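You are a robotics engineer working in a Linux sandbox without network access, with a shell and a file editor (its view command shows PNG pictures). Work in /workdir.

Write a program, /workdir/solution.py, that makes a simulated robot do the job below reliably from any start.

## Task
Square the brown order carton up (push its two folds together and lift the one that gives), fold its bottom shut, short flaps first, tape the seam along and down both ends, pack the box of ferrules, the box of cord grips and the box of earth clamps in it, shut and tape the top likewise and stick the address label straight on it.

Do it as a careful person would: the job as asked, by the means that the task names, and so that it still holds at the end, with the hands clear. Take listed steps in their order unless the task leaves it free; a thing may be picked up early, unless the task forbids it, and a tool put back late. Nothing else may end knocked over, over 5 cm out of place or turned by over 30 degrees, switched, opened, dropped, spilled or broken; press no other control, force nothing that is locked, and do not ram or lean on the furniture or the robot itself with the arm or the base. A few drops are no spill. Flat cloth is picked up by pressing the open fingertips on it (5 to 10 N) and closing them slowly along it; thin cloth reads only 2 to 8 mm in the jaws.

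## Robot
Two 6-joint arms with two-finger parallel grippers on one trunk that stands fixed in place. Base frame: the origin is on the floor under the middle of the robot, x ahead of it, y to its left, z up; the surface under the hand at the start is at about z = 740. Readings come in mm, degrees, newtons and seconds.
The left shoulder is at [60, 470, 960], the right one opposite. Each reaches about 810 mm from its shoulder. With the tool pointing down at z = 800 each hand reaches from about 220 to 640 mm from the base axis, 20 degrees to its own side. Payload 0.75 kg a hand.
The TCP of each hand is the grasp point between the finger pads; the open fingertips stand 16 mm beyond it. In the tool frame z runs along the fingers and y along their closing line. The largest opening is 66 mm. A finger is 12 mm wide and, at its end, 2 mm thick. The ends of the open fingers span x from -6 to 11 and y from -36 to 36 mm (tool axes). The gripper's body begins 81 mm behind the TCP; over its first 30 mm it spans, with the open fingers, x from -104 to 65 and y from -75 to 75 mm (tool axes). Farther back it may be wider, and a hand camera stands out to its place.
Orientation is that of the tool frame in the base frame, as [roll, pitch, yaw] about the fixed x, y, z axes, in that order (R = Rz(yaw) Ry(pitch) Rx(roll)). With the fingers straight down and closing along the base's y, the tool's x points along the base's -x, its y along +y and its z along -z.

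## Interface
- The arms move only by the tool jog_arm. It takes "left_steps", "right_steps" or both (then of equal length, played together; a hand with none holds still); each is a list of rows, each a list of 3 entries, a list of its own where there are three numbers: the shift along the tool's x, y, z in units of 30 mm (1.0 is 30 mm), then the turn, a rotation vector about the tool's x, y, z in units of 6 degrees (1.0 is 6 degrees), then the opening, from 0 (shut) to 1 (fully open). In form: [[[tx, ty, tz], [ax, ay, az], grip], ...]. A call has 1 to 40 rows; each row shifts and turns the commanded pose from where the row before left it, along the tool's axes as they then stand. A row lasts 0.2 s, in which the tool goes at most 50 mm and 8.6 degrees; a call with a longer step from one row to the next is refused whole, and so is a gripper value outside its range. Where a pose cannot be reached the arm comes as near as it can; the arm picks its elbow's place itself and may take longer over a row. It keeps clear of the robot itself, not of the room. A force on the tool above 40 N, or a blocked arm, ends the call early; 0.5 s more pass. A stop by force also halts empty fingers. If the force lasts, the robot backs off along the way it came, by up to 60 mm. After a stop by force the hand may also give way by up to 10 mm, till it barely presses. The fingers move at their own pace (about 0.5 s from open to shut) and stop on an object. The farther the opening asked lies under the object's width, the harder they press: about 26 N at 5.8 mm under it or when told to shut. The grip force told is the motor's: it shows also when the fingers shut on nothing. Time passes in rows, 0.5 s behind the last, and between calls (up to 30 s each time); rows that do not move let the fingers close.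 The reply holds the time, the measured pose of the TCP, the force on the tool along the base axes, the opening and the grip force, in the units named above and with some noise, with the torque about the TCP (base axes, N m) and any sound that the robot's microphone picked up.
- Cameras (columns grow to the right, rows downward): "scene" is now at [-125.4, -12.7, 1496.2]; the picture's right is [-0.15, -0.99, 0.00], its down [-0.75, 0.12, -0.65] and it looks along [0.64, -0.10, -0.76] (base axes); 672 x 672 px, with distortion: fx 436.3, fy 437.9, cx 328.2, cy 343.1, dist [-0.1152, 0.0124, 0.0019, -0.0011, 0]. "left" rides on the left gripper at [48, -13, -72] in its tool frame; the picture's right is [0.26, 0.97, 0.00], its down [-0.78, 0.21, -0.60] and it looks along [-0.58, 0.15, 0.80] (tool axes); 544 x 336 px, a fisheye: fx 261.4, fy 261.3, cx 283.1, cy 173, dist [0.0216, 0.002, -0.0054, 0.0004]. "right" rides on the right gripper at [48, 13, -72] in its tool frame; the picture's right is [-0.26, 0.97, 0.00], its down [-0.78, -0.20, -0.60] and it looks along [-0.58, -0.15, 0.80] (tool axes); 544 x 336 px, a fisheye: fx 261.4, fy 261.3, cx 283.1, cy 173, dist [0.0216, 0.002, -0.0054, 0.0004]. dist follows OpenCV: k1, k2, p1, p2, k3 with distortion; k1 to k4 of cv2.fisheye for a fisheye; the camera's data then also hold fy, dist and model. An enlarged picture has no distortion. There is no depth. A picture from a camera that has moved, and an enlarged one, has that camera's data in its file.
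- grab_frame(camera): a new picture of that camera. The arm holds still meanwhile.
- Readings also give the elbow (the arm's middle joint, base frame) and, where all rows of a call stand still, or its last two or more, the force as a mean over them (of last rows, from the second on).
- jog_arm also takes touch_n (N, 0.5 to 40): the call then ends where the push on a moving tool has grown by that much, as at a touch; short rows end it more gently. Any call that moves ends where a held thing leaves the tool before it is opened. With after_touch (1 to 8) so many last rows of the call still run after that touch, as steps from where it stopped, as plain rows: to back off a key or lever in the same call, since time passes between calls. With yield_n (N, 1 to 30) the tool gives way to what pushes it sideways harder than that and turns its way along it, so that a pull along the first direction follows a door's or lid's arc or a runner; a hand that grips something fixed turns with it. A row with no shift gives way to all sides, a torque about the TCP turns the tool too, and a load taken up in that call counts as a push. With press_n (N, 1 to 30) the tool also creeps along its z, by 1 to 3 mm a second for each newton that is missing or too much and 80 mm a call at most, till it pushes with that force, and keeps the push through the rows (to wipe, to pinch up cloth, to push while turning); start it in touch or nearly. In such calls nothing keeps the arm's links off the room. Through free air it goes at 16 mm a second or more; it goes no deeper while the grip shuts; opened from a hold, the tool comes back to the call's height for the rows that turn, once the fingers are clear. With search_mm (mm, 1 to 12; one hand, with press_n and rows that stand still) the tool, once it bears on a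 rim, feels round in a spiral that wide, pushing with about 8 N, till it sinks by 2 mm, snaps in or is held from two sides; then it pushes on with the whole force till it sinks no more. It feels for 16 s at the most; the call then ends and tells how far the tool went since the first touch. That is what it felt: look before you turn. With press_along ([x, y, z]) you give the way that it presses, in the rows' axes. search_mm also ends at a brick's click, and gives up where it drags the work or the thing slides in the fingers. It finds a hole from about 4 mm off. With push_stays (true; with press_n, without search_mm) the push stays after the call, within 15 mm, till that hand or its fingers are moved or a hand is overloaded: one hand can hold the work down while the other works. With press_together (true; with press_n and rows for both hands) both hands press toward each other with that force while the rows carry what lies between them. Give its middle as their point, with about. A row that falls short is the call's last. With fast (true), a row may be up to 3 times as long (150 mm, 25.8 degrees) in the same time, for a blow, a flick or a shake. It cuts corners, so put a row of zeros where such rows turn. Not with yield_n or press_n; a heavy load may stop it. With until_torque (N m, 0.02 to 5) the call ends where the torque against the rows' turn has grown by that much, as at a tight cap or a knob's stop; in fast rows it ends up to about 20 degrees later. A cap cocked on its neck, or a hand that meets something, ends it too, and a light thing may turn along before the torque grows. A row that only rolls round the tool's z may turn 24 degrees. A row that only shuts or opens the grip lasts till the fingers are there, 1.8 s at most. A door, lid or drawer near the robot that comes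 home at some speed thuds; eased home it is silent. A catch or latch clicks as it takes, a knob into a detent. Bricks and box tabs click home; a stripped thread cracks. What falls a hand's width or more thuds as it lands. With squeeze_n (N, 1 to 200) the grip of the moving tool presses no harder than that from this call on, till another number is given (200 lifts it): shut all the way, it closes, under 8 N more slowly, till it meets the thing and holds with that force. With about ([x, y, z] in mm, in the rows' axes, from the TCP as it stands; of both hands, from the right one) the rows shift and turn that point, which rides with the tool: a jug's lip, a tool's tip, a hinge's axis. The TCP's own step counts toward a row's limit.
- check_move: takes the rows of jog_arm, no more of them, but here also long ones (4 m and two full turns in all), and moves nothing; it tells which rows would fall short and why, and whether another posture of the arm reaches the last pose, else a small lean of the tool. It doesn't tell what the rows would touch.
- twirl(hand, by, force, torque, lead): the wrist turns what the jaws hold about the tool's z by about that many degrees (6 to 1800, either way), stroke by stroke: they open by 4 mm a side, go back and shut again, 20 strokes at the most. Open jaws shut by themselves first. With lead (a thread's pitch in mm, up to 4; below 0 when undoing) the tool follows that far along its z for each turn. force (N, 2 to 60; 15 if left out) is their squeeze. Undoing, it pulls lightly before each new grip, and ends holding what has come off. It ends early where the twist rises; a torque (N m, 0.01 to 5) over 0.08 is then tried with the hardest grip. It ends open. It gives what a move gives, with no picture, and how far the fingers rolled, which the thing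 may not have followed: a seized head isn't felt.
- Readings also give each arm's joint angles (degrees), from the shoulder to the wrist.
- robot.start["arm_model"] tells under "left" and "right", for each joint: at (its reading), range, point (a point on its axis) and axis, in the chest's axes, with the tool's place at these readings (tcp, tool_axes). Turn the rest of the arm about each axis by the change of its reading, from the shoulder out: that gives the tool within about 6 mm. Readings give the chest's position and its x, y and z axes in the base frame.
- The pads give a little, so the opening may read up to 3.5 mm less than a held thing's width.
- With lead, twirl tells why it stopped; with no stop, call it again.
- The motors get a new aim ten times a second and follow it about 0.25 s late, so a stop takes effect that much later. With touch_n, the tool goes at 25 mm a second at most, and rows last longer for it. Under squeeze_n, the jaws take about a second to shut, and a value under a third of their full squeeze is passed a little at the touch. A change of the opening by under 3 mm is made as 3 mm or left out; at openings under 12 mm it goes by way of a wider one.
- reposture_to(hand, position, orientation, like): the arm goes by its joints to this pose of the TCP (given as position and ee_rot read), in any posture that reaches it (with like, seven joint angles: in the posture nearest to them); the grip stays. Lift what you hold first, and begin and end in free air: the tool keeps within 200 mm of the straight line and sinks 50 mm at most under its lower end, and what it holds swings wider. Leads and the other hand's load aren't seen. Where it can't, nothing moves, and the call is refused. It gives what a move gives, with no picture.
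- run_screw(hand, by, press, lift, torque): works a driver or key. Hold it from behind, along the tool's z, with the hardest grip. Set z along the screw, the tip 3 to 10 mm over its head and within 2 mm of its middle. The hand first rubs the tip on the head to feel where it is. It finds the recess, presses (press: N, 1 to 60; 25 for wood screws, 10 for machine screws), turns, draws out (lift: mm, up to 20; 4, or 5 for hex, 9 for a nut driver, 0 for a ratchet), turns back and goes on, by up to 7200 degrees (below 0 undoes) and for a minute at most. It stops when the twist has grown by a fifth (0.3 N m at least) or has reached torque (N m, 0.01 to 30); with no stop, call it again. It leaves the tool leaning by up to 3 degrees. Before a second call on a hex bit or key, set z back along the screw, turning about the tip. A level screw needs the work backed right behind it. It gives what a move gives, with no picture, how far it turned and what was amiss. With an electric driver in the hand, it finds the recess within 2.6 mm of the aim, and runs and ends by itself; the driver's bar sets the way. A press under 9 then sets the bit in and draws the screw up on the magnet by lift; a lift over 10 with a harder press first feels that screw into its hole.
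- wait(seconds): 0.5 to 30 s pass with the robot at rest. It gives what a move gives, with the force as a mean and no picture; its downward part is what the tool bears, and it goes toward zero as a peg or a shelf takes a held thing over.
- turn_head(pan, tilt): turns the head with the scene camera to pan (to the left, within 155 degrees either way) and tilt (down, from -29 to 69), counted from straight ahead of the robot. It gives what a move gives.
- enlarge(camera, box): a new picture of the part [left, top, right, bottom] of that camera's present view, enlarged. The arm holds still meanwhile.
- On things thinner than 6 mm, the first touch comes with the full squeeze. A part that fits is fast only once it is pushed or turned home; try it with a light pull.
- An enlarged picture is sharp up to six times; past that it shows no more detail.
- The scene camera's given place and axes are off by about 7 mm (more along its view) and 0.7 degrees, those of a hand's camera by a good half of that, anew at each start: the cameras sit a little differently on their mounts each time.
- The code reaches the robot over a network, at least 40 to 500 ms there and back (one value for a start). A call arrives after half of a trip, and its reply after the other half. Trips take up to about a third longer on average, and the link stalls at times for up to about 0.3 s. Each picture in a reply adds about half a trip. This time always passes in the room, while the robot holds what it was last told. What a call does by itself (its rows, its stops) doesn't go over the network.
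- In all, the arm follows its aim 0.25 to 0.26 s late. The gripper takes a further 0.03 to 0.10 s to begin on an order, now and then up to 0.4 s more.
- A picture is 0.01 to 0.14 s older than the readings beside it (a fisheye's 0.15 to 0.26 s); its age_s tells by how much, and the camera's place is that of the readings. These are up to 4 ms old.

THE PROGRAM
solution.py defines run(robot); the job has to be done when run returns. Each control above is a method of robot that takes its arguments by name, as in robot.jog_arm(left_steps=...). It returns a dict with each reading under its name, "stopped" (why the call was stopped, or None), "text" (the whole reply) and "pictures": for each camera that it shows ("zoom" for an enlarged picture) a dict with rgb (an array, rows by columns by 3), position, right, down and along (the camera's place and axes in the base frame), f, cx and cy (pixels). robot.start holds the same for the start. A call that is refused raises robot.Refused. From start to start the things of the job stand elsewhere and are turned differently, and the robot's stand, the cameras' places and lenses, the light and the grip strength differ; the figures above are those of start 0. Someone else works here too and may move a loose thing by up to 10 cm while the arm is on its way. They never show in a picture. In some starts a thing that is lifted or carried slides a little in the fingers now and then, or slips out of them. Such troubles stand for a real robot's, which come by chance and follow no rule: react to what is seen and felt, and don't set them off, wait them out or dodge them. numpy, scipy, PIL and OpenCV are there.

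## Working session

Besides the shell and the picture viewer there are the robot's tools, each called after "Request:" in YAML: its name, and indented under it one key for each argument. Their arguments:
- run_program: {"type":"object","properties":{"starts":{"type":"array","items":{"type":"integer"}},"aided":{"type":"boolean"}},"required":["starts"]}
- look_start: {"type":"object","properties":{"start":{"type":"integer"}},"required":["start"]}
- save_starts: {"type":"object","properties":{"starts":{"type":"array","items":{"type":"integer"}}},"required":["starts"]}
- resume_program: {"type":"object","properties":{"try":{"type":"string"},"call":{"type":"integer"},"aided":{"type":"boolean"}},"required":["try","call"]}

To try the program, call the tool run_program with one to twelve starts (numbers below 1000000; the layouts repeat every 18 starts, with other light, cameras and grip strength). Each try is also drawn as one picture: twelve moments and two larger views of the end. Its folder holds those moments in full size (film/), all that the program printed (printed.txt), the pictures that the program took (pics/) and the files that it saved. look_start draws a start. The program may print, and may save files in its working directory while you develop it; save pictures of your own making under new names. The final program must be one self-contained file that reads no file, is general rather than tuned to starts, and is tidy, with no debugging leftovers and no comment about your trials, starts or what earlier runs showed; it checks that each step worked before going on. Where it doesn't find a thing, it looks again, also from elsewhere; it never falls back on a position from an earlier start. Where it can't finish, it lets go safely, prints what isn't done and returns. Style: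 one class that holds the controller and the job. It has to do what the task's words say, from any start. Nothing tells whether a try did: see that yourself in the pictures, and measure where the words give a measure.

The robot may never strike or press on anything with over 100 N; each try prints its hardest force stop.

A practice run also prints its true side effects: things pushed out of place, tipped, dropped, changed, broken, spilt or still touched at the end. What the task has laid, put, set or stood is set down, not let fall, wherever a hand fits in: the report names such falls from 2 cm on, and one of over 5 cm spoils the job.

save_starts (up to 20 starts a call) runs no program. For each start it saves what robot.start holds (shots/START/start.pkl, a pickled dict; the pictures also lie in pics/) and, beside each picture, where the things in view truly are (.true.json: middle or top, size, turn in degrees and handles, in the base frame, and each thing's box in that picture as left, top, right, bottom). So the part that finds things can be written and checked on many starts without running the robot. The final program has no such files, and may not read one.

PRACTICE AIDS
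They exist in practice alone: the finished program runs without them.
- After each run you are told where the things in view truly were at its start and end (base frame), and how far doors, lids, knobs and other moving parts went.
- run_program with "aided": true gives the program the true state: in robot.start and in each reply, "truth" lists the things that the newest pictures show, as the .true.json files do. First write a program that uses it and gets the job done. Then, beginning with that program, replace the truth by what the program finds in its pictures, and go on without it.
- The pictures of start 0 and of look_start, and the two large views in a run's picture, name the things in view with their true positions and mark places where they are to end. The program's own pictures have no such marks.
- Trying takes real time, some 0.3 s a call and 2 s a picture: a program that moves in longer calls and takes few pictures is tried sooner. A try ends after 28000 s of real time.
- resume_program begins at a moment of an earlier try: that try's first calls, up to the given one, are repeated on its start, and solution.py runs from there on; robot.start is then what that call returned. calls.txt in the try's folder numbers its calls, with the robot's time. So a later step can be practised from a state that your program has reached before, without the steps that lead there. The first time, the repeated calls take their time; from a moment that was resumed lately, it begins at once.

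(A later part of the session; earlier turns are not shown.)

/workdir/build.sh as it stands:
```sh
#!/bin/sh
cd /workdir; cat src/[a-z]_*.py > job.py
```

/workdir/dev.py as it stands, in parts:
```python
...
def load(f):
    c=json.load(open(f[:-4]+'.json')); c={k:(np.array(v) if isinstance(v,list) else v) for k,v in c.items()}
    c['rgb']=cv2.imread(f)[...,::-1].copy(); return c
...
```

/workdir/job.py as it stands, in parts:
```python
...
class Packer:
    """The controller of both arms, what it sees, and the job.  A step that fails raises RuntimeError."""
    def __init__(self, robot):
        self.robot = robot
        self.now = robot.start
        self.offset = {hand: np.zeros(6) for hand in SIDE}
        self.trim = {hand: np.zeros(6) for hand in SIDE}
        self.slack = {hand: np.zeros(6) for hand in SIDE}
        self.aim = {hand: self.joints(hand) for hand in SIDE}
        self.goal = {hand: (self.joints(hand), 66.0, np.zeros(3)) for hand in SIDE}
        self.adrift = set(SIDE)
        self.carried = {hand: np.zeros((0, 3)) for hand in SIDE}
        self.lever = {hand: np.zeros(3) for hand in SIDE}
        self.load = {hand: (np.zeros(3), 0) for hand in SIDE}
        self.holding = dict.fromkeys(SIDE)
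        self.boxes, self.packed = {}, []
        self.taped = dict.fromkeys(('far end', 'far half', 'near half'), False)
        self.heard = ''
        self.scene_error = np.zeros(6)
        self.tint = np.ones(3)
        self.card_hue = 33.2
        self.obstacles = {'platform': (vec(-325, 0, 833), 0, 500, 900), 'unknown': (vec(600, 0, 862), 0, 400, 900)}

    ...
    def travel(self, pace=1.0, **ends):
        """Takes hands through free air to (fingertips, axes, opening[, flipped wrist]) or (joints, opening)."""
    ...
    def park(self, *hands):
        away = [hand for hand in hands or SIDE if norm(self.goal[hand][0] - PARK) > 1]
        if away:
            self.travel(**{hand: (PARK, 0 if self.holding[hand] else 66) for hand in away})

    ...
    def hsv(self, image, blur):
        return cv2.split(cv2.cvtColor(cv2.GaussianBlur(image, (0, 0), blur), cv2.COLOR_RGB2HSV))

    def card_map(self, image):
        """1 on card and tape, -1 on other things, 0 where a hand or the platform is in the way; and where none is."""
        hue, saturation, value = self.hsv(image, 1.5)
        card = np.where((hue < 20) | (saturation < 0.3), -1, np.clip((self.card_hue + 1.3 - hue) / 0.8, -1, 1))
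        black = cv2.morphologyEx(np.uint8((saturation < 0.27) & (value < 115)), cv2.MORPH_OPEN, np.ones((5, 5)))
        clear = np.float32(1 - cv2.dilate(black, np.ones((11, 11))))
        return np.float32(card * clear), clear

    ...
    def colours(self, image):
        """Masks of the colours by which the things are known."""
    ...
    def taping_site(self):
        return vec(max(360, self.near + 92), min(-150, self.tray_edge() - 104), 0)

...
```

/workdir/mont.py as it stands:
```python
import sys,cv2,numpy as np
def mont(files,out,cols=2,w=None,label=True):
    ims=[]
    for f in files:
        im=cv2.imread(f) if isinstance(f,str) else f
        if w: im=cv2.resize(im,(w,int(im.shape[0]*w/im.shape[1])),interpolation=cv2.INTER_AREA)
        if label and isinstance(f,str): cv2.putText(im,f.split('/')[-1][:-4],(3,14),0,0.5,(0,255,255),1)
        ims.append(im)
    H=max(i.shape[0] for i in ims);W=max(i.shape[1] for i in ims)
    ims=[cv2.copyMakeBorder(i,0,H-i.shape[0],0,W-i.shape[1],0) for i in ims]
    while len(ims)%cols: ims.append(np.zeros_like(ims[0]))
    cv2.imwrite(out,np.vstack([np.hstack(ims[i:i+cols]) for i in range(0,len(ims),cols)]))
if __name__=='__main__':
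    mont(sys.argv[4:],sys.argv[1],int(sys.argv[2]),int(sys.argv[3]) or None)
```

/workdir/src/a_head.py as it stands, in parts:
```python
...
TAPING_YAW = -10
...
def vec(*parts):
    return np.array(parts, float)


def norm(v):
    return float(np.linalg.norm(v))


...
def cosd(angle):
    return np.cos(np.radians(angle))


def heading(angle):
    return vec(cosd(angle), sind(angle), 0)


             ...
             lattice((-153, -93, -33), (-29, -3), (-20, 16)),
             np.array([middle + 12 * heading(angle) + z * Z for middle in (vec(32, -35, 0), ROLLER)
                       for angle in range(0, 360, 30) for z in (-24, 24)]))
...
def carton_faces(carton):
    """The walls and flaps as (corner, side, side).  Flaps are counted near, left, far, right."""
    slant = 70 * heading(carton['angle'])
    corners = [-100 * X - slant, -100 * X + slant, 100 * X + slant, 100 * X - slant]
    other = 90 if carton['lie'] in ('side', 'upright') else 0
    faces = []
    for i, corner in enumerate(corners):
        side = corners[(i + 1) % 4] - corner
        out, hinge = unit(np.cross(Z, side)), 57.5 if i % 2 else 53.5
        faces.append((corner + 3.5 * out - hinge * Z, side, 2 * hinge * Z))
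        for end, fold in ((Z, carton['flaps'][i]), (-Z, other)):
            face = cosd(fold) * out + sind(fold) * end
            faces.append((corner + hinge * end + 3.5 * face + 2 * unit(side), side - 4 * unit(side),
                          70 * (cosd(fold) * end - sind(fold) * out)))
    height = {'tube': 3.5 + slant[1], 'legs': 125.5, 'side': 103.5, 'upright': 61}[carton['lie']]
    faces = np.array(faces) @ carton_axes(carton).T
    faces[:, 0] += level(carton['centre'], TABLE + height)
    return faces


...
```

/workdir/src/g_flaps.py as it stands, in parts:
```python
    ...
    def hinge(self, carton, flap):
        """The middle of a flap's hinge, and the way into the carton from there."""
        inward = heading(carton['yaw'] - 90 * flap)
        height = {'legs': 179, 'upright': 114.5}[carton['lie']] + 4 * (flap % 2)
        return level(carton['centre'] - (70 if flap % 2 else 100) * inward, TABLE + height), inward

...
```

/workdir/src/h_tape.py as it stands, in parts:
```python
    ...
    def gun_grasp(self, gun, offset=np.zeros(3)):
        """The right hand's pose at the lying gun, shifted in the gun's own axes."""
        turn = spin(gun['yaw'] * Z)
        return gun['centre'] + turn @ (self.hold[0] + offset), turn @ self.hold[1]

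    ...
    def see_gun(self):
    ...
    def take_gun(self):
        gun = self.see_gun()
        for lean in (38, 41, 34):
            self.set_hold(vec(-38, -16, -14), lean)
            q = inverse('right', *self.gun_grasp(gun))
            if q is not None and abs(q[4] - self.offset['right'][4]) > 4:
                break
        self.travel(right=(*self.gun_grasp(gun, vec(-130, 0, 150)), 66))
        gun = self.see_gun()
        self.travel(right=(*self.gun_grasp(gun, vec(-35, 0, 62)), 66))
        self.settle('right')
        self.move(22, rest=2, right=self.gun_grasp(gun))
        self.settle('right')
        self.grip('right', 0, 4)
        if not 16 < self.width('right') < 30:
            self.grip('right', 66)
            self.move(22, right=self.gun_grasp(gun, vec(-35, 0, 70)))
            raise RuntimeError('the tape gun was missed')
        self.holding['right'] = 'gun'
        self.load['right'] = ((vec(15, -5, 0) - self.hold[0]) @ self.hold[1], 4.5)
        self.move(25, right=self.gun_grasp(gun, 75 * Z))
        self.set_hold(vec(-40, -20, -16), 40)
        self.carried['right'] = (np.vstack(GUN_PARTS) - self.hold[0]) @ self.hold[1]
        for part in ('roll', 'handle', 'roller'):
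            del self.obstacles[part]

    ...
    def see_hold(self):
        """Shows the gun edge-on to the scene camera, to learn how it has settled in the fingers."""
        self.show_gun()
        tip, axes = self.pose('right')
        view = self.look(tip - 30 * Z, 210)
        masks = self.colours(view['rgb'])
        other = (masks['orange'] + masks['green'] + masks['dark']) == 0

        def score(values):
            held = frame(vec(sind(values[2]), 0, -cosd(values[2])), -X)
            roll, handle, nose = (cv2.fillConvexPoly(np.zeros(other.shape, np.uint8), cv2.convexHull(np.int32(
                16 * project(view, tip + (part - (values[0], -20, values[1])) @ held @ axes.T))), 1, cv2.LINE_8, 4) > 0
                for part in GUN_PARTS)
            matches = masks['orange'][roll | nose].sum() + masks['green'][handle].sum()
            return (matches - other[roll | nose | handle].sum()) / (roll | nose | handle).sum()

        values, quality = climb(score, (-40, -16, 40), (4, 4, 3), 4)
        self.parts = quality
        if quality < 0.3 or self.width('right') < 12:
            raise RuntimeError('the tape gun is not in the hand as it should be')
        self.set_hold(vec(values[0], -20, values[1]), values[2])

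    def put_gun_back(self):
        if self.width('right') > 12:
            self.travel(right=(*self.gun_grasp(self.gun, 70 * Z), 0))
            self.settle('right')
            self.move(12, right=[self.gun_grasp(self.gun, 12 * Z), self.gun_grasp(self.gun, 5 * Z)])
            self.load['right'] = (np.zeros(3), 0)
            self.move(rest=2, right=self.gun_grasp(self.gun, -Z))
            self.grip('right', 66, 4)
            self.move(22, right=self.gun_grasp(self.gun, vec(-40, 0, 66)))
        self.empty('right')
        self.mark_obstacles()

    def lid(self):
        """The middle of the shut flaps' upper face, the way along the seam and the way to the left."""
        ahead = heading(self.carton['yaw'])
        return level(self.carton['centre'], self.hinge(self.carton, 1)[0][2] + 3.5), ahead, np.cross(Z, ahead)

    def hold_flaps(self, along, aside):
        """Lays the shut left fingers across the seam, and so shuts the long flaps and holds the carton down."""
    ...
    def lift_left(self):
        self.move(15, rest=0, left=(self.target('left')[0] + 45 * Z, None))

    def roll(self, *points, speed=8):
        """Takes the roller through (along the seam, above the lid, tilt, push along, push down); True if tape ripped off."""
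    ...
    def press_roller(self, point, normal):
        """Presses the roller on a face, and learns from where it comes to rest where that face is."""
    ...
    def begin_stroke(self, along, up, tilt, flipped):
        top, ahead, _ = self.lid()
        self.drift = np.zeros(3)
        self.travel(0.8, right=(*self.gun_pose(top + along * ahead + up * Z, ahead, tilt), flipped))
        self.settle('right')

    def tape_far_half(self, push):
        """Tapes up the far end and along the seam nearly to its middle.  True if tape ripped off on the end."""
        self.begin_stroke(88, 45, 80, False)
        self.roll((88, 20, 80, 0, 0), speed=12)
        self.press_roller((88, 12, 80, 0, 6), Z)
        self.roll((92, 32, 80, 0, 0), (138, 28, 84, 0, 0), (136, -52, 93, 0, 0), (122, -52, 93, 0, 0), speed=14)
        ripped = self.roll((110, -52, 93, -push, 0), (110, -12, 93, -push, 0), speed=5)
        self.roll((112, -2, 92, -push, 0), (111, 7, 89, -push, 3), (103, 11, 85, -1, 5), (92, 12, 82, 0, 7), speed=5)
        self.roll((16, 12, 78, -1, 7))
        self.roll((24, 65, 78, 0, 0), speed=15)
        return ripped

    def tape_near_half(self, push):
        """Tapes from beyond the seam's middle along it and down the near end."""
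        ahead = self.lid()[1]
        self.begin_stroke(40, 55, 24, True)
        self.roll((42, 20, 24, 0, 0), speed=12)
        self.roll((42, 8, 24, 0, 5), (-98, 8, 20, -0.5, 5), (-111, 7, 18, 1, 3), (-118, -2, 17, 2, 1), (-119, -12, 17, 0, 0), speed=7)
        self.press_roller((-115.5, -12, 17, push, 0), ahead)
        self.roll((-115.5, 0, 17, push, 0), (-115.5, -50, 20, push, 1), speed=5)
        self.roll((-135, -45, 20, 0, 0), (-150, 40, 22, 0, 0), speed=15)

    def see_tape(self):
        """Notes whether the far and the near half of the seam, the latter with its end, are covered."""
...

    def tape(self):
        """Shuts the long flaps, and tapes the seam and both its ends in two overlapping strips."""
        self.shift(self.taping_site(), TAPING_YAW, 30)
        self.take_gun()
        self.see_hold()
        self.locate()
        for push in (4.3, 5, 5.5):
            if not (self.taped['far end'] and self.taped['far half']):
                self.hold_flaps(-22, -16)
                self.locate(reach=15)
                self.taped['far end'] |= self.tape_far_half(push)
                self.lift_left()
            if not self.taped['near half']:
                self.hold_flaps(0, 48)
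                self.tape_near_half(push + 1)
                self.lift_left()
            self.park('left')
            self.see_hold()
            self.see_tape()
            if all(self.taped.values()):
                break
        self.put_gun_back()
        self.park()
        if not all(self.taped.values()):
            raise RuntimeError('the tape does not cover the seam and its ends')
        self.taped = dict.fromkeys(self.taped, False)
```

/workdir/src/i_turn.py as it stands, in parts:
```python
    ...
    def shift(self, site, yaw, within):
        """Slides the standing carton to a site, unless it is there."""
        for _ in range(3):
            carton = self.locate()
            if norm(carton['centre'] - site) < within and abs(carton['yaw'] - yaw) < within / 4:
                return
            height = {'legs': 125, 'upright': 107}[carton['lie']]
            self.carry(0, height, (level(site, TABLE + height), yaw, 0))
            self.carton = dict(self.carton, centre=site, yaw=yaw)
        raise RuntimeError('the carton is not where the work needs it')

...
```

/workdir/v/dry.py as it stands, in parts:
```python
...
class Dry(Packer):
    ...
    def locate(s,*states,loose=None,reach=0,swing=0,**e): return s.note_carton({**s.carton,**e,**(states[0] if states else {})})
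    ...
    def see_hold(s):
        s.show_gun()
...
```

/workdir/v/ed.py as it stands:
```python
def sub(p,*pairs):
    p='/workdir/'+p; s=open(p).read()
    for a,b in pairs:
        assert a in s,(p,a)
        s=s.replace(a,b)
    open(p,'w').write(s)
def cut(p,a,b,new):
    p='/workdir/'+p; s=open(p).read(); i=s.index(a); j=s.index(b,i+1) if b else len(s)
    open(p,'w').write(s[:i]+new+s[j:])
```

Request:
resume_program:
  try: "086_start3"
  call: 174
  aided: true

```text
start 3: the program ran to its end; ended at 710 s after 136 calls; force stops 0; side effects: none; picture: runs/088_start3/film.png
truly, at the start (base frame, mm): brown order carton middle [385.0, -100.0, 742.0], turned -75.0 degrees; box of ferrules middle [299.0, 115.0, 765.0], turned -87.0 degrees; brown order carton inside top [337.0, -113.0, 813.0], turned -75.0 degrees; box of cord grips middle [391.0, 115.0, 766.0], turned -94.0 degrees; box of earth clamps middle [483.0, 115.0, 764.0], turned -88.0 degrees; address label middle [470.0, 266.0, 815.0], turned -87.0 degrees; order tray middle [391.0, 115.0, 745.0], turned -90.0 degrees; brown order carton left bottom flap middle [293.0, -93.0, 748.0], turned to 0.0 degrees (shut 90.0, open 0.0); brown order carton front bottom flap middle [297.0, -124.0, 742.0], turned to 0.0 degrees (shut 90.0, open 0.0); brown order carton left wall middle [377.0, -71.0, 748.0], turned to 2.0 degrees (shut 90.0, open 0.0); label feeder middle [503.0, 268.0, 777.0], turned -87.0 degrees; brown order carton left top flap middle [462.0, -48.0, 748.0], turned to 0.0 degrees (shut 90.0, open 0.0); brown order carton back bottom flap middle [333.0, -259.0, 751.0], turned to 0.0 degrees (shut 90.0, open 0.0); brown order carton front top flap middle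 [473.0, -76.0, 742.0], turned to 0.0 degrees (shut 90.0, open 0.0); brown order carton back wall middle [421.0, -235.0, 751.0], turned to 178.0 degrees (shut 90.0, open 0.0); brown order carton back top flap middle [510.0, -211.0, 751.0], turned to 0.0 degrees (shut 90.0, open 0.0)
truly, at the end (base frame, mm): brown order carton middle [380.0, -77.0, 866.0], turned 171.0 degrees; box of ferrules middle [299.0, 115.0, 765.0], turned -87.0 degrees; brown order carton inside top [369.0, -147.0, 916.0], turned 171.0 degrees; box of cord grips middle [391.0, 115.0, 766.0], turned -94.0 degrees; box of earth clamps middle [483.0, 115.0, 764.0], turned -88.0 degrees; address label middle [470.0, 266.0, 815.0], turned -87.0 degrees; brown order carton back wall middle [351.0, -217.0, 866.0], turned to 92.7 degrees (shut 90.0, open 0.0); brown order carton back bottom flap middle [357.0, -182.0, 922.0], turned to 90.4 degrees (shut 90.0, open 0.0); brown order carton right bottom flap middle [300.0, -138.0, 916.0], turned to 93.4 degrees (shut 90.0, open 0.0); green tape gun middle [502.0, -465.0, 769.0], turned 8.0 degrees; brown order carton left bottom flap middle [431.0, -156.0, 918.0], turned to 91.2 degrees (shut 90.0, open 0.0); brown order carton back top flap middle [351.0, -216.0, 775.0], turned to 1.8 degrees (shut 90.0, open 0.0); brown order carton front bottom flap middle [374.0, -112.0, 922.0], turned to 90.2 degrees (shut 90.0, open 0.0); brown order carton right wall middle [265.0, -131.0, 866.0], turned to 87.3 degrees (shut 90.0, open 0.0); brown order carton left wall middle [466.0, -163.0, 866.0], turned to 87.3 degrees (shut 90.0, open 0.0); orange work t-shirt middle [573.0, 519.0, 780.0], its own corners (two of the hem, then the upper outer ends)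 [[451.0, 522.0, 742.0], [582.0, 531.0, 742.0], [475.0, 406.0, 749.0], [488.0, 583.0, 741.0]], the middle of its top edge [688.0, 493.0, 745.0], 14% lying open
truly, parts that move: brown order carton left bottom flap turns from 90 (shut) to 0 (open) degrees: 0 at the start, 0 to 91.3 on the way, 91.2 at the end; brown order carton front bottom flap turns from 90 (shut) to 0 (open) degrees: 0 at the start, 0 to 90.4 on the way, 90.2 at the end; brown order carton left wall turns from 90 (shut) to 0 (open) degrees: 2 at the start, 2 to 88.9 on the way, 87.3 at the end; brown order carton left top flap turns from 90 (shut) to 0 (open) degrees: 0 at the start, 0 to 0 on the way, -0 at the end; brown order carton back bottom flap turns from 90 (shut) to 0 (open) degrees: 0 at the start, 0 to 90.5 on the way, 90.4 at the end; brown order carton front top flap turns from 90 (shut) to 0 (open) degrees: 0 at the start, -0.9 to 1.8 on the way, 1.5 at the end; brown order carton back wall turns from 90 (shut) to 0 (open) degrees: 178 at the start, 91.1 to 178 on the way, 92.7 at the end; brown order carton back top flap turns from 90 (shut) to 0 (open) degrees: 0 at the start, 0 to 2 on the way, 1.8 at the end
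4  0.8] -0.2 z866 tilt 90 th 87.3 bB90 fB90 lB91 rB93
       err [-4.4  1.8] -0.2 z866 tilt w 21.9 true tip [-51.8 -21.5 -21.6] lean 39.9 roller err [ 7.1 -3.7  7.1]
   #282 roll (88, 20, 80, 0, 0) miss [1.2 0.8 1.3] drift [0. 0. 0.] dq [ 0.1  0.1 -0.4 -0.   0.1 -0.1] 
       err [-4.4  1.8] -0.2 z866 tilt w 21.9 true tip [-51.9 -21.1 -20.7] lean 39.9 roller err [ 8.1 -2.6  6.8]
   #284 roll (88, 12, 80, 0, 6) miss [-6.1 -5.1 -9.9] drift [0. 0. 0.] dq [-0.   0.3  0.9 -0.5  0.2  0.6] 
       err [-4.4  0.8] -0.2 z866 tilt w 21.9 true tip [-51.1 -20.7 -21.4] lean 40.0 roller err [ 6.7 -3.4  7.6]
   #286 roll (88, 12, 80, 0, 6) miss [-2.8 -1.4 -1.1] drift [ 0.   0.  -9.9] dq [-0.  -0.4  0.7 -0.  -0.2  0.5] 
       err [-4.4  0.8] -0.2 z866 tilt w 21.9 true tip [-50.5 -22.3 -20.4] lean 40.6 roller err [9.9 0.7 6.1]
   #288 roll (122, -52, 93, 0, 0) miss [1.5 0.2 1. ] drift [  0.    0.  -10.9] dq [ 0.   0.3 -0.7 -0.2  0.2  0.2] snap
       err [-4.4  0.8] -0.2 z866 tilt w 23.7 true tip [-52.1 -21.2 -22.2] lean 39.1 roller err [ 31.7 -12.2   0.6]
   #290 roll (110, -12, 93, -5.5, 0) miss [-20.3   4.5  -1.2] drift [  0.    0.  -10.9] dq [0.4 0.4 0.2 0.3 1.3 3.4] rip
       err [-4.4  0.8] -0.2 z866 tilt w 22.8 true tip [-52.3 -21.  -21.9] lean 47.2 roller err [25.1 18.7  4.7]
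   #292 roll (92, 12, 82, 0, 7) miss [  6.1 -17.4 -18.5] drift [  0.    0.  -10.9] dq [-1.1  1.   1.3 -1.  -0.1 -1.8] 
       err [-4.4  1.8] -0.2 z866 tilt w 25.2 true tip [-55.2 -19.7 -25.2] lean 39.5 roller err [ 45.  -16.8  12.6]
   #294 roll (16, 12, 78, -1, 7) miss [ 0.8 -6.3 -4.1] drift [  0.    0.  -10.9] dq [-0.5  0.2  0.2 -0.1  0.6 -0.8] rip
       err [-4.4  1.8] -0.2 z866 tilt w 22.2 true tip [-55.9 -20.5 -25.3] lean 39.9 roller err [ 20.9 -13.3   5.7]
   #296 roll (24, 65, 78, 0, 0) miss [-0.2 -0.6 -0.2] drift [  0.    0.  -10.9] dq [-0.  -0.   0.1 -0.1 -0.1  0.4] 
   #300 hold [-63. -20. -26.] 40.8 w 22.2 0.4436688916748551 true tip [-56.8 -20.5 -21.9] lean 40.3 roller err [ 20.3 -11.3   6.6]
   #301 legs [ 361.5 -145.8] yaw -9.2 ang 88 [90 90 90 90] q0.40 f0.70 | err [-4.   1.8] -0.2 z866 tilt 90 th 87.3 bB90 fB90 lB91 rB93
   tape {'far end': True, 'far half': False, 'near half': True}
FAILED #310 the tape does not cover the seam and its ends [('tape', 1321)]
   #310 L [ 300.6  471.5 1054.7] err [-0.5  1.5 -0.7] [-0.4  0.5  0.2] w 66.0 0.1 q [ -1 -22 110   0  92  -1]
   #310 R [ 301.6 -471.  1055.1] err [ 0.5 -1.  -0.3] [ 0.1  0.3 -0.1] w 65.7 0.1 q [  0 -22 110   0  92   0]
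```

```bash
cd /workdir; cut -c1-200 runs/088_start3/printed.txt | sed -n '4,62p'; python3 mont.py /tmp/m.png 3 450 $(ls runs/088_start3/fit*.jpg | tail -n +4 | grep -v "0198\|0202" | head -9)
```

```text
   #187 legs [ 360.8 -151.5] yaw -9.2 ang 88 [90 44 92 50] q0.49 f0.70 | err [-3.6  1.1] -0.2 z866 tilt 90 th 87.2 bB45 fB45 lB91 rB88
   #196 hold [-45.  -20.  -17.5] 40.4 w 21.9 0.4898835874733563 true tip [-40.9 -20.4 -13.5] lean 39.1 roller err [ 1.9 -2.2  4.4]
   #197 legs [ 360.8 -151.5] yaw -9.0 ang 88 [90 44 92 50] q0.46 f0.68 | err [-3.6  1.1] 0.0 z866 tilt 90 th 87.2 bB45 fB45 lB91 rB88
   #201 legs [ 361.5 -144.6] yaw -9.4 ang 88 [90 90 90 90] q0.38 f0.64 | err [-3.9  1. ] -0.4 z866 tilt 90 th 87.2 bB90 fB89 lB91 rB90
       err [-3.9  1. ] -0.4 z866 tilt w 21.9 true tip [-41.  -20.6 -17. ] lean 39.6 roller err [ 0.3 -3.3  4.4]
   #206 roll (88, 20, 80, 0, 0) miss [0.6 0.  2.9] drift [0. 0. 0.] dq [-0.  -0.1 -0.3 -0.1  0.1  0.4] 
       err [-3.9  1. ] -0.4 z866 tilt w 21.9 true tip [-40.6 -20.8 -15.9] lean 39.4 roller err [ 0.9 -2.   4.8]
   #208 roll (88, 12, 80, 0, 6) miss [-5.8 -4.7 -8. ] drift [0. 0. 0.] dq [-0.1  0.   1.  -0.2  0.3  0.3] 
       err [-3.9  1. ] -0.4 z866 tilt w 21.9 true tip [-40.4 -20.7 -15.6] lean 38.2 roller err [ 0.2 -4.6  5.3]
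   #210 roll (88, 12, 80, 0, 6) miss [-3.3 -0.9 -0.7] drift [ 0.  0. -8.] dq [-0.1  0.1 -0.1 -0.1  0.4  0.8] rip
       err [-3.9  2. ] -0.4 z866 tilt w 21.9 true tip [-38.8 -21.7 -15.5] lean 38.4 roller err [ 0.8 -3.3  6.8]
   #212 roll (122, -52, 93, 0, 0) miss [-1.5  0.1  3. ] drift [ 0.   0.  -8.7] dq [-0.2 -0.3  0.   0.3  0.4 -0. ] snap
   ! #213 heard: rip, rip
       err [-3.9  2. ] -0.4 z866 tilt w 23.1 true tip [-40.9 -22.2 -16.3] lean 38.4 roller err [21.5 -7.9  0.8]
   #214 roll (110, -12, 93, -4.3, 0) miss [-10.4  -1.3   0.7] drift [ 0.   0.  -8.7] dq [-0.1 -0.2  0.3  0.   1.   1.6] rip, rip
       err [-4.  2.] -0.4 z866 tilt 9 w 23.1 true tip [-41.8 -21.8 -16.9] lean 41.2 roller err [21.2  1.1  3.8]
   #216 roll (92, 12, 82, 0, 7) miss [  5.5 -16.7 -17.2] drift [ 0.   0.  -8.7] dq [-1.   0.9  1.1 -1.   0.2 -2. ] 
       err [-3.9  2. ] -0.4 z866 tilt w 25.2 true tip [-44.3 -19.9 -18.1] lean 35.7 roller err [ 37.1 -22.3   9.5]
   #218 roll (16, 12, 78, -1, 7) miss [-2.9 -4.4 -3.1] drift [ 0.   0.  -8.7] dq [ 0.  -0.3  0.6 -0.4  0.4 -0.2] rip
       err [-3.9  2. ] -0.4 z866 tilt w 21.9 true tip [-45.  -21.6 -18.3] lean 36.4 roller err [ -2.9 -13.7   2. ]
   #220 roll (24, 65, 78, 0, 0) miss [ 0.1 -0.2  1.8] drift [ 0.   0.  -8.7] dq [ 0.1 -0.2 -0.1 -0.4 -0.1  0.5] snap
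       err [-3.9  2. ] -0.4 z866 tilt w 21.9 true tip [-46.5 -18.4 -18.5] lean 37.0 roller err [ -3.6 -11.3  -3.2]
   #229 roll (42, 20, 24, 0, 0) miss [ 0.6 -1.1  0.4] drift [0. 0. 0.] dq [ 0.1  0.1  0.   0.  -0.4  0. ] 
   ! #230 heard: rip, rip, rip, rip
       err [-3.9  2. ] -0.4 z866 tilt w 21.9 true tip [-46.7 -18.7 -18.3] lean 37.5 roller err [ -1.6 -10.2  -1.4]
   #231 roll (-119, -12, 17, 0, 0) miss [ 3.  -2.2  2.7] drift [0. 0. 0.] dq [-0.2 -0.2  0.4 -0.2 -0.2 -0.4] rip, rip, rip, rip
       err [-3.9  2. ] -0.4 z866 tilt w 21.9 true tip [-47.2 -19.5 -18. ] lean 37.5 roller err [-1.8 -9.7 -2.8]
   #233 roll (-115.5, -12, 17, 5.3, 0) miss [ 4.5 -5.9  5.2] drift [0. 0. 0.] dq [ 0.  -0.2  0.5  0.  -0.9 -0.8] rip
       err [-3.9  2. ] -0.4 z866 tilt w 22.5 true tip [-46.6 -19.2 -17.8] lean 37.2 roller err [ -6.2  -9.3 -10.6]
   #235 roll (-115.5, -12, 17, 5.3, 0) miss [ 4.  -3.   6.1] drift [ 5.4 -0.9  0. ] dq [ 0.2  0.1  0.7 -0.7 -0.8 -1. ] 
       err [-3.9  2. ] -0.4 z866 tilt w 22.8 true tip [-47.1 -19.1 -17.7] lean 36.5 roller err [ -7.9 -10.7 -13.9]
   #237 roll (-115.5, -12, 17, 5.3, 0) miss [ 1.6 -1.1  7. ] drift [ 9.7 -1.6  0. ] dq [ 0.5 -0.1  0.7 -0.7 -0.7 -1. ] 
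       err [-4.  2.] -0.4 z866 tilt 9 w 23.1 true tip [-46.3 -19.3 -17.8] lean 36.6 roller err [-12.5  -9.4 -18.4]
   #239 roll (-115.5, -50, 20, 5.3, 1) miss [ 3.8 -3.7  5.8] drift [11.4 -1.9  0. ] dq [ 0.2 -0.3  0.8 -0.3 -0.4 -1.5] rip
       err [-4.  2.] -0.4 z866 tilt 9 w 23.1 true tip [-46.7 -20.7 -18.5] lean 37.0 roller err [-12.6  -8.5 -17. ]
   #241 roll (-150, 40, 22, 0, 0) miss [ 3.2 -0.1  0.4] drift [11.4 -1.9  0. ] dq [-0.4 -0.3  0.5 -0.5  0.3  0.2] 
   #245 hold [-36. -20. -19.] 40.0 w 22.5 0.3766209300135012 true tip [-45.9 -20.1 -16. ] lean 37.9 roller err [-11.3   0.5  -7.9]
   #246 legs [ 361.5 -145.8] yaw -9.2 ang 88 [90 90 90 90] q0.39 f0.70 | err [-4.   0.8] -0.2 z866 tilt 90 th 87.3 bB90 fB90 lB91 rB90
   tape {'far end': True, 'far half': False, 'near half': True}
   #249 legs [ 361.5 -145.8] yaw -9.2 ang 88 [90 90 90 90] q0.30 f0.63 | err [-4.   0.8] -0.2 z866 tilt 90 th 87.3 bB90 fB90 lB91 rB90
       err [-4.   0.8] -0.2 z866 tilt w 22.5 true tip [-44.4 -20.3 -17.5] lean 38.7 roller err [-10.7  -1.1  -7.7]
   #256 roll (88, 20, 80, 0, 0) miss [ 3.5 -1.3  1.8] drift [0. 0. 0.] dq [-0.3 -0.1 -0.1  0.  -0.3 -0.1] 
       err [-3.9  0.8] -0.2 z866 tilt w 22.5 true tip [-45.5 -20.1 -17.4] lean 36.8 roller err [-9.3 -6.9 -8.1]
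   #258 roll (88, 12, 80, 0, 6) miss [2.4 1.9 4.2] drift [0. 0. 0.] dq [-0.6 -0.2 -0.   1.1 -0.3 -0. ] rip
       err [-4.   0.8] -0.2 z866 tilt w 22.2 true tip [-44.  -20.2 -17.6] lean 38.6 roller err [-6.6 -2.3 -7.2]
   #260 roll (88, 12, 80, 0, 6) miss [-0.1 -1.5 -0.2] drift [0.  0.  4.2] dq [-0.6 -0.1  0.3  0.7  0.2 -0.4] 
       err [-4.   0.8] -0.2 z866 tilt w 21.9 true tip [-44.5 -21.4 -16.1] lean 38.9 roller err [-2.6  1.2 -7.6]
   #262 roll (122, -52, 93, 0, 0) miss [ 3.  -2.1  3.7] drift [0. 0. 4.] dq [-0.3 -0.4 -0.  -0.  -0.1 -0.2] snap
       err [-4.   0.8] -0.2 z866 tilt w 23.1 true tip [-45.9 -23.1 -17.2] lean 38.5 roller err [ 23.5  -6.  -13.8]
   #264 roll (110, -12, 93, -5, 0) miss [-11.9   0.9   0.5] drift [0. 0. 4.] dq [-0.2 -0.3  0.9  0.6  0.6  1.7] rip
       err [-4.   0.8] -0.2 z866 tilt w 22.8 true tip [-46.9 -20.7 -16.9] lean 42.5 roller err [ 20.7   8.2 -11.2]
   #266 roll (92, 12, 82, 0, 7) miss [  8.1 -18.9 -16.8] drift [0. 0. 4.] dq [-1.4  0.8  1.2 -0.9  0.  -2. ] 
       err [-4.   0.8] -0.2 z866 tilt w 26.4 true tip [-50.6 -20.3 -21.1] lean 37.2 roller err [ 55.1 -20.1  -1.4]
   #268 roll (16, 12, 78, -1, 7) miss [-0.  -5.6 -4.1] drift [0. 0. 4.] dq [-0.3 -0.3  0.8  0.   0.3 -1.6] rip
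       err [-4.   0.8] -0.2 z866 tilt w 21.9 true tip [-51.7 -21.3 -21. ] lean 38.7 roller err [  8.9  -8.1 -14.2]
   #270 roll (24, 65, 78, 0, 0) miss [ 0.4 -1.7  2.2] drift [0. 0. 4.] dq [-0.2 -0.4  0.1 -0.1 -0.   0.2] snap
   #274 hold [-58.  -20.  -22.5] 41.1 w 21.9 0.4676596612936135 true tip [-52.5 -21.  -18.9] lean 40.3 roller err [ 8.1 -3.3  5.6]
   #275 legs [ 361.5 -145.8] yaw -9.2 ang 88 [90 90 90 90] q0.39 f0.70 | err [-4.   0.8] -0.2 z866 tilt 90 th 87.3 bB90 fB90 lB91 rB93
   tape {'far end': True, 'far half': False, 'near half': True}
```

View /tmp/m.png

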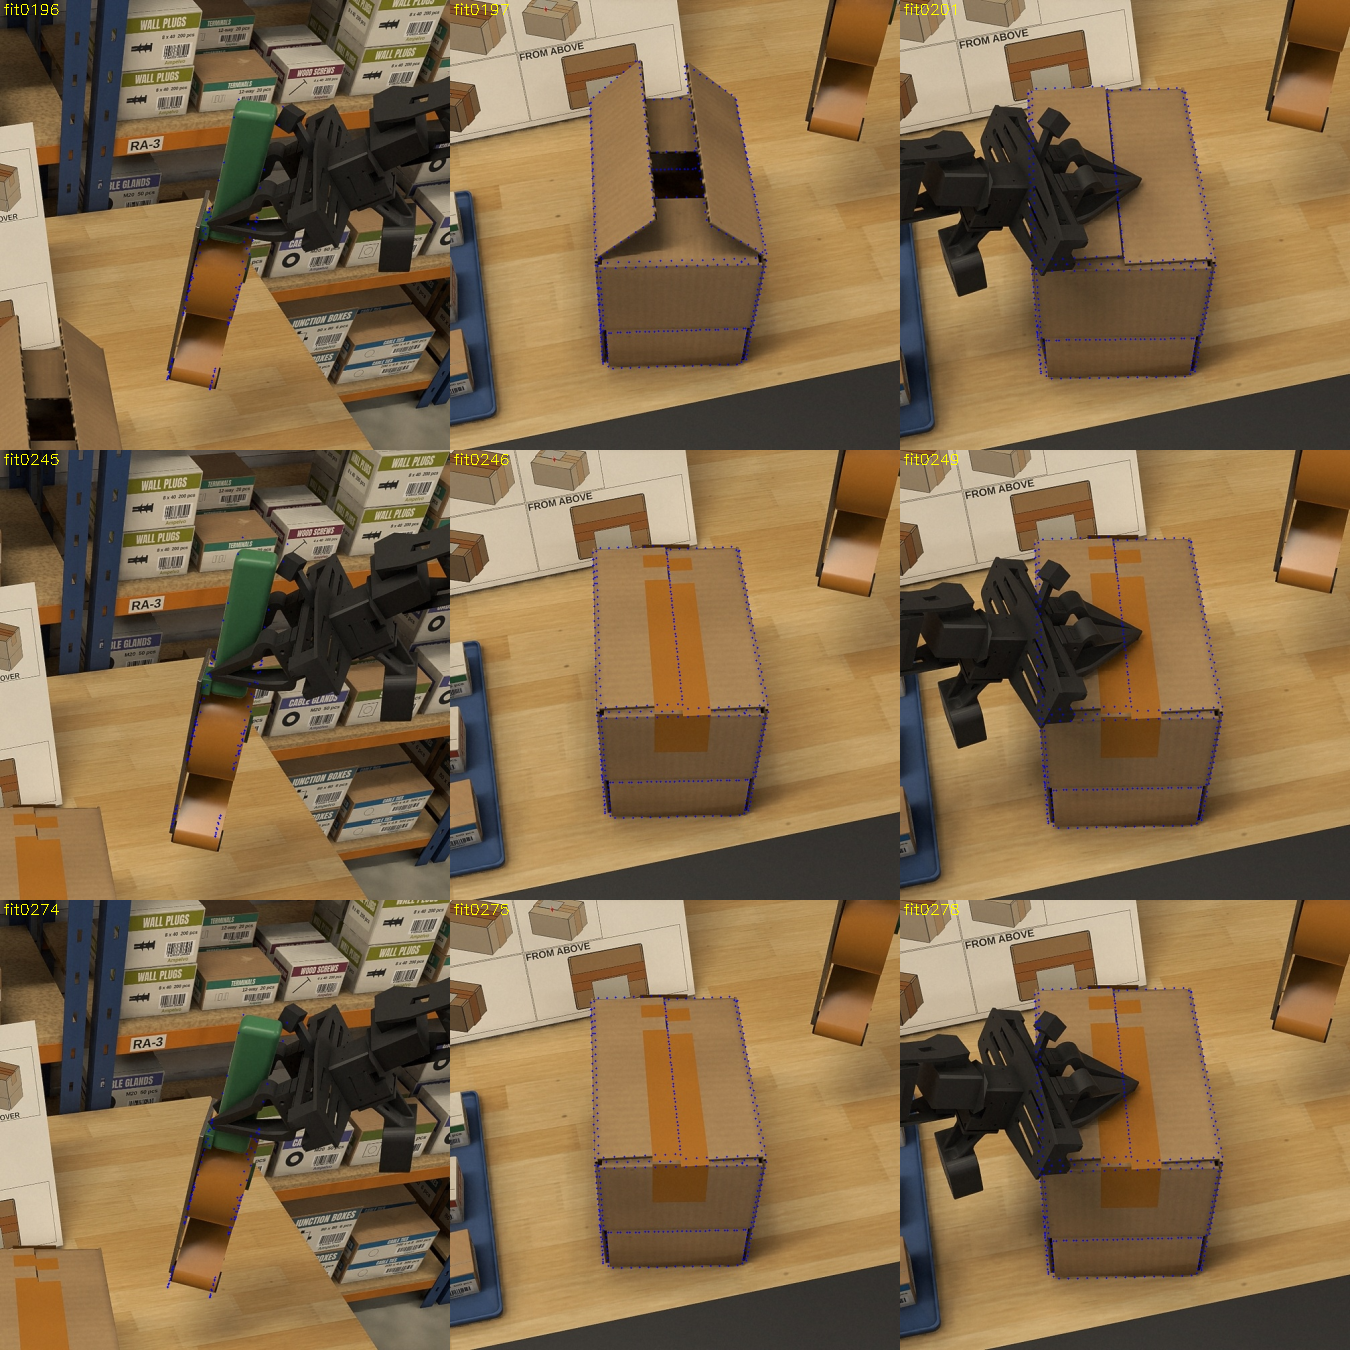

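```bash
cd /workdir/v; cat > h1.py <<'EOF'
from dry import *
import glob
d=Dry(3); ims=[]
for f in sorted(glob.glob('../runs/*/hold*.pkl')):
    view,tip,axes,true=pickle.load(open(f,'rb')); view['rgb']=view['rgb'].astype(np.float32)
    d.show_gun=lambda:0; d.pose=lambda h:(tip,axes); d.look=lambda *a:view
    try: Packer.see_hold(d)
    except RuntimeError as e: print(e)
    print(f[8:],d.hold[0],round(np.degrees(np.arcsin(d.hold[1][0,2])),1),round(d.parts,2),true)
    h,s,v=d.hsv(view['rgb'],1); m=d.colours(view['rgb'])
    im=np.dstack([np.clip((h-20)*12,0,255),s*255,m['orange']*255]).astype(np.uint8)
    ims.append(np.hstack([view['rgb'][250:620,200:420,::-1].astype(np.uint8),cv2.cvtColor(im[250:620,200:420,0],cv2.COLOR_GRAY2BGR),cv2.cvtColor(im[250:620,200:420,2],cv2.COLOR_GRAY2BGR)]))
cv2.imwrite('/tmp/m.png',np.vstack([np.hstack(ims[:2]),np.hstack(ims[2:4])]))
EOF
python3 h1.py
```

```text
088_start3/hold196.pkl [-45. -20. -18.] 40.4 0.49 true tip [-40.9 -20.4 -13.5] lean 39.1 roller err [ 1.9 -2.2  4.4]
088_start3/hold245.pkl [-36. -20. -19.] 40.0 0.38 true tip [-45.9 -20.1 -16. ] lean 37.9 roller err [-11.3   0.5  -7.9]
088_start3/hold274.pkl [-58. -20. -22.] 41.1 0.47 true tip [-52.5 -21.  -18.9] lean 40.3 roller err [ 8.1 -3.3  5.6]
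088_start3/hold300.pkl [-63. -20. -26.] 40.8 0.45 true tip [-56.8 -20.5 -21.9] lean 40.3 roller err [ 20.3 -11.3   6.6]
```

View /tmp/m.png

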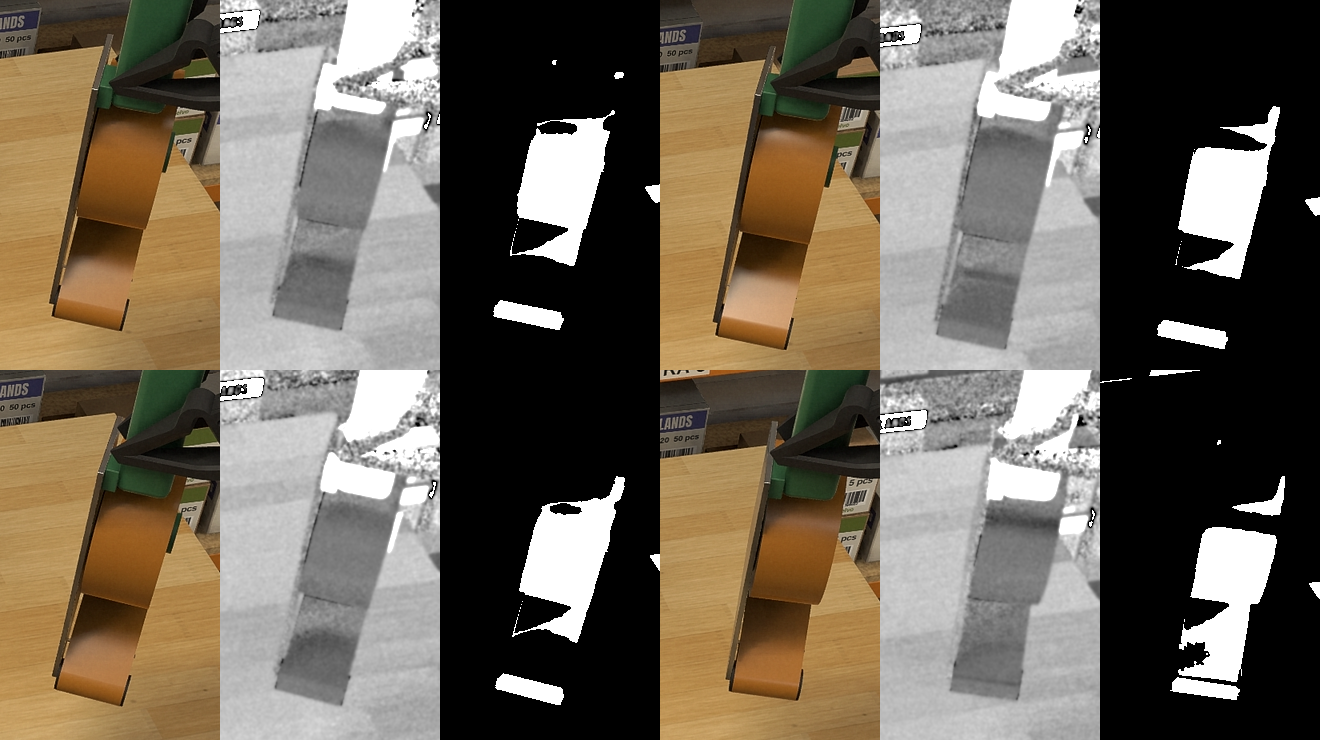

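```bash
cd /workdir; cat > /tmp/e1.py <<'EOF'
import sys; sys.path.insert(0,'v')
from ed import *
sub('src/h_tape.py',("""        masks = self.colours(view['rgb'])
        other = (masks['orange'] + masks['green'] + masks['dark']) == 0
""","""        tape, clear = self.card_map(view['rgb'])
        green = (2 * self.colours(view['rgb'])['green'] - 1) * clear
"""),("np.zeros(other.shape","np.zeros(tape.shape"),
("""            matches = masks['orange'][roll | nose].sum() + masks['green'][handle].sum()
            return (matches - other[roll | nose | handle].sum()) / (roll | nose | handle).sum()
""","""            return (tape[(roll | nose) & ~handle].sum() + green[handle].sum()) / (roll | nose | handle).sum()
"""))
EOF
python3 /tmp/e1.py; ./build.sh; cd v; sed -i 's/^d=Dry(3);/d=Dry(3); d.card_hue=32.5;/' h1.py; python3 h1.py
```

```text
088_start3/hold196.pkl [-46. -20. -18.] 40.4 0.74 true tip [-40.9 -20.4 -13.5] lean 39.1 roller err [ 1.9 -2.2  4.4]
088_start3/hold245.pkl [-56. -20. -19.] 39.3 0.74 true tip [-45.9 -20.1 -16. ] lean 37.9 roller err [-11.3   0.5  -7.9]
088_start3/hold274.pkl [-58. -20. -23.] 41.1 0.68 true tip [-52.5 -21.  -18.9] lean 40.3 roller err [ 8.1 -3.3  5.6]
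088_start3/hold300.pkl [-61. -20. -25.] 40.0 0.58 true tip [-56.8 -20.5 -21.9] lean 40.3 roller err [ 20.3 -11.3   6.6]
```

```bash
cd /workdir; cat > /tmp/e1.py <<'EOF'
import sys; sys.path.insert(0,'v')
from ed import *
sub('src/a_head.py',("middle + 12 * heading(angle)","middle + 15 * heading(angle)"),("57.5 if i % 2 else 53.5","55 if i % 2 else 51.2"),
 ("70 * (cosd(fold) * end","70.5 * (cosd(fold) * end"),("'legs': 125.5, 'side': 103.5, 'upright': 61}","'legs': 126, 'side': 103.5, 'upright': 57.5}"))
sub('src/g_flaps.py',("'upright': 114.5}","'upright': 110.5}"))
sub('src/i_turn.py',("'upright': 107","'upright': 105"))
sub('src/h_tape.py',("self.hinge(self.carton, 1)[0][2] + 3.5)","self.hinge(self.carton, 1)[0][2] + 0.5)"))
cut('src/h_tape.py','    def tape_far_half(','    def tape_near_half','''    def tape_far_half(self, push):
        """Tapes up the far end and along the seam nearly to its middle.  True if tape ripped off on the end."""
        self.begin_stroke(134, 45, 78, False)
        self.roll((138, 5, 86, 0, 0), (136, -54, 93, 0, 0), (122, -54, 93, 0, 0), speed=14)
        ripped = self.roll((115, -54, 93, -push, 0), (115, 4, 93, -push, 0), speed=5)
        self.roll((115, 12, 92, -push / 2, 0), (112, 26, 90, 0, 0), (100, 26, 86, 0, 0), (100, 18, 86, 0, 0))
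        self.press_roller((100, 12, 86, 0, 6), Z)
        self.roll((16, 12, 84, -1, 6))
        self.roll((24, 65, 80, 0, 0), speed=15)
        return ripped

''')
cut('src/h_tape.py','    def tape(self)',None,'''    def tape(self):
        """Shuts the long flaps, and tapes the seam and both its ends in two overlapping strips."""
        for push in (4, 4.6, 5.2):
            self.shift(self.taping_site(), TAPING_YAW, 30)
            self.take_gun()
            self.see_hold()
            self.locate()
            if not (self.taped['far end'] and self.taped['far half']):
                self.hold_flaps(-22, -16)
                self.locate(reach=15)
                self.taped['far end'] |= self.tape_far_half(push)
                self.lift_left()
            if not self.taped['near half']:
                self.hold_flaps(0, 48)
                self.tape_near_half(push + 0.6)
                self.lift_left()
            self.park('left')
            self.see_hold()
            self.put_gun_back()
            self.park()
            self.see_tape()
            if all(self.taped.values()):
                self.taped = dict.fromkeys(self.taped, False)
                return
        raise RuntimeError('the tape does not cover the seam and its ends')
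''')
sub('src/h_tape.py',("""            self.travel(right=(*self.gun_grasp(self.gun, 70 * Z), 0))""","""            self.gun = self.gun_home
            self.travel(right=(*self.gun_grasp(self.gun, 70 * Z), 0))"""),
("""        gun = self.see_gun()
        self.travel(right=(*self.gun_grasp(gun, vec(-35""","""        gun = self.see_gun()
        if self.gun_home is None or norm(gun['centre'] - self.gun_home['centre']) > 35:
            self.gun_home = gun
        self.travel(right=(*self.gun_grasp(gun, vec(-35"""))
sub('src/a_head.py',("        self.boxes, self.packed = {}, []\n","        self.boxes, self.packed, self.gun_home = {}, [], None\n"))
EOF
python3 /tmp/e1.py; ./build.sh; cd v; python3 h1.py; python3 dry.py 3 13
```

```text
088_start3/hold196.pkl [-46. -20. -18.] 40.4 0.72 true tip [-40.9 -20.4 -13.5] lean 39.1 roller err [ 1.9 -2.2  4.4]
088_start3/hold245.pkl [-56. -20. -19.] 39.3 0.74 true tip [-45.9 -20.1 -16. ] lean 37.9 roller err [-11.3   0.5  -7.9]
088_start3/hold274.pkl [-58. -20. -23.] 41.1 0.67 true tip [-52.5 -21.  -18.9] lean 40.3 roller err [ 8.1 -3.3  5.6]
088_start3/hold300.pkl [-62. -20. -25.] 40.0 0.56 true tip [-56.8 -20.5 -21.9] lean 40.3 roller err [ 20.3 -11.3   6.6]Traceback (most recent call last):
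  File "/tmp/e1.py", line 53, in <module>
    sub('src/a_head.py',("        self.boxes, self.packed = {}, []\n","        self.boxes, self.packed, self.gun_home = {}, [], None\n"))
    ~~~^^^^^^^^^^^^^^^^^^^^^^^^^^^^^^^^^^^^^^^^^^^^^^^^^^^^^^^^^^^^^^^^^^^^^^^^^^^^^^^^^^^^^^^^^^^^^^^^^^^^^^^^^^^^^^^^^^^^^^^^^^^^^^^^^^
  File "/workdir/v/ed.py", line 4, in sub
    assert a in s,(p,a)
           ^^^^^^
AssertionError: ('/workdir/src/a_head.py', '        self.boxes, self.packed = {}, []\n')
Traceback (most recent call last):
  File "/workdir/v/dry.py", line 57, in <module>
    try: f()
         ~^^
  File "/workdir/job.py", line 1302, in tape
    self.take_gun()
    ~~~~~~~~~~~~~^^
  File "/workdir/job.py", line 1166, in take_gun
    if self.gun_home is None or norm(gun['centre'] - self.gun_home['centre']) > 35:
       ^^^^^^^^^^^^^
AttributeError: 'Dry' object has no attribute 'gun_home'. Did you mean: 'gun_pose'?
```

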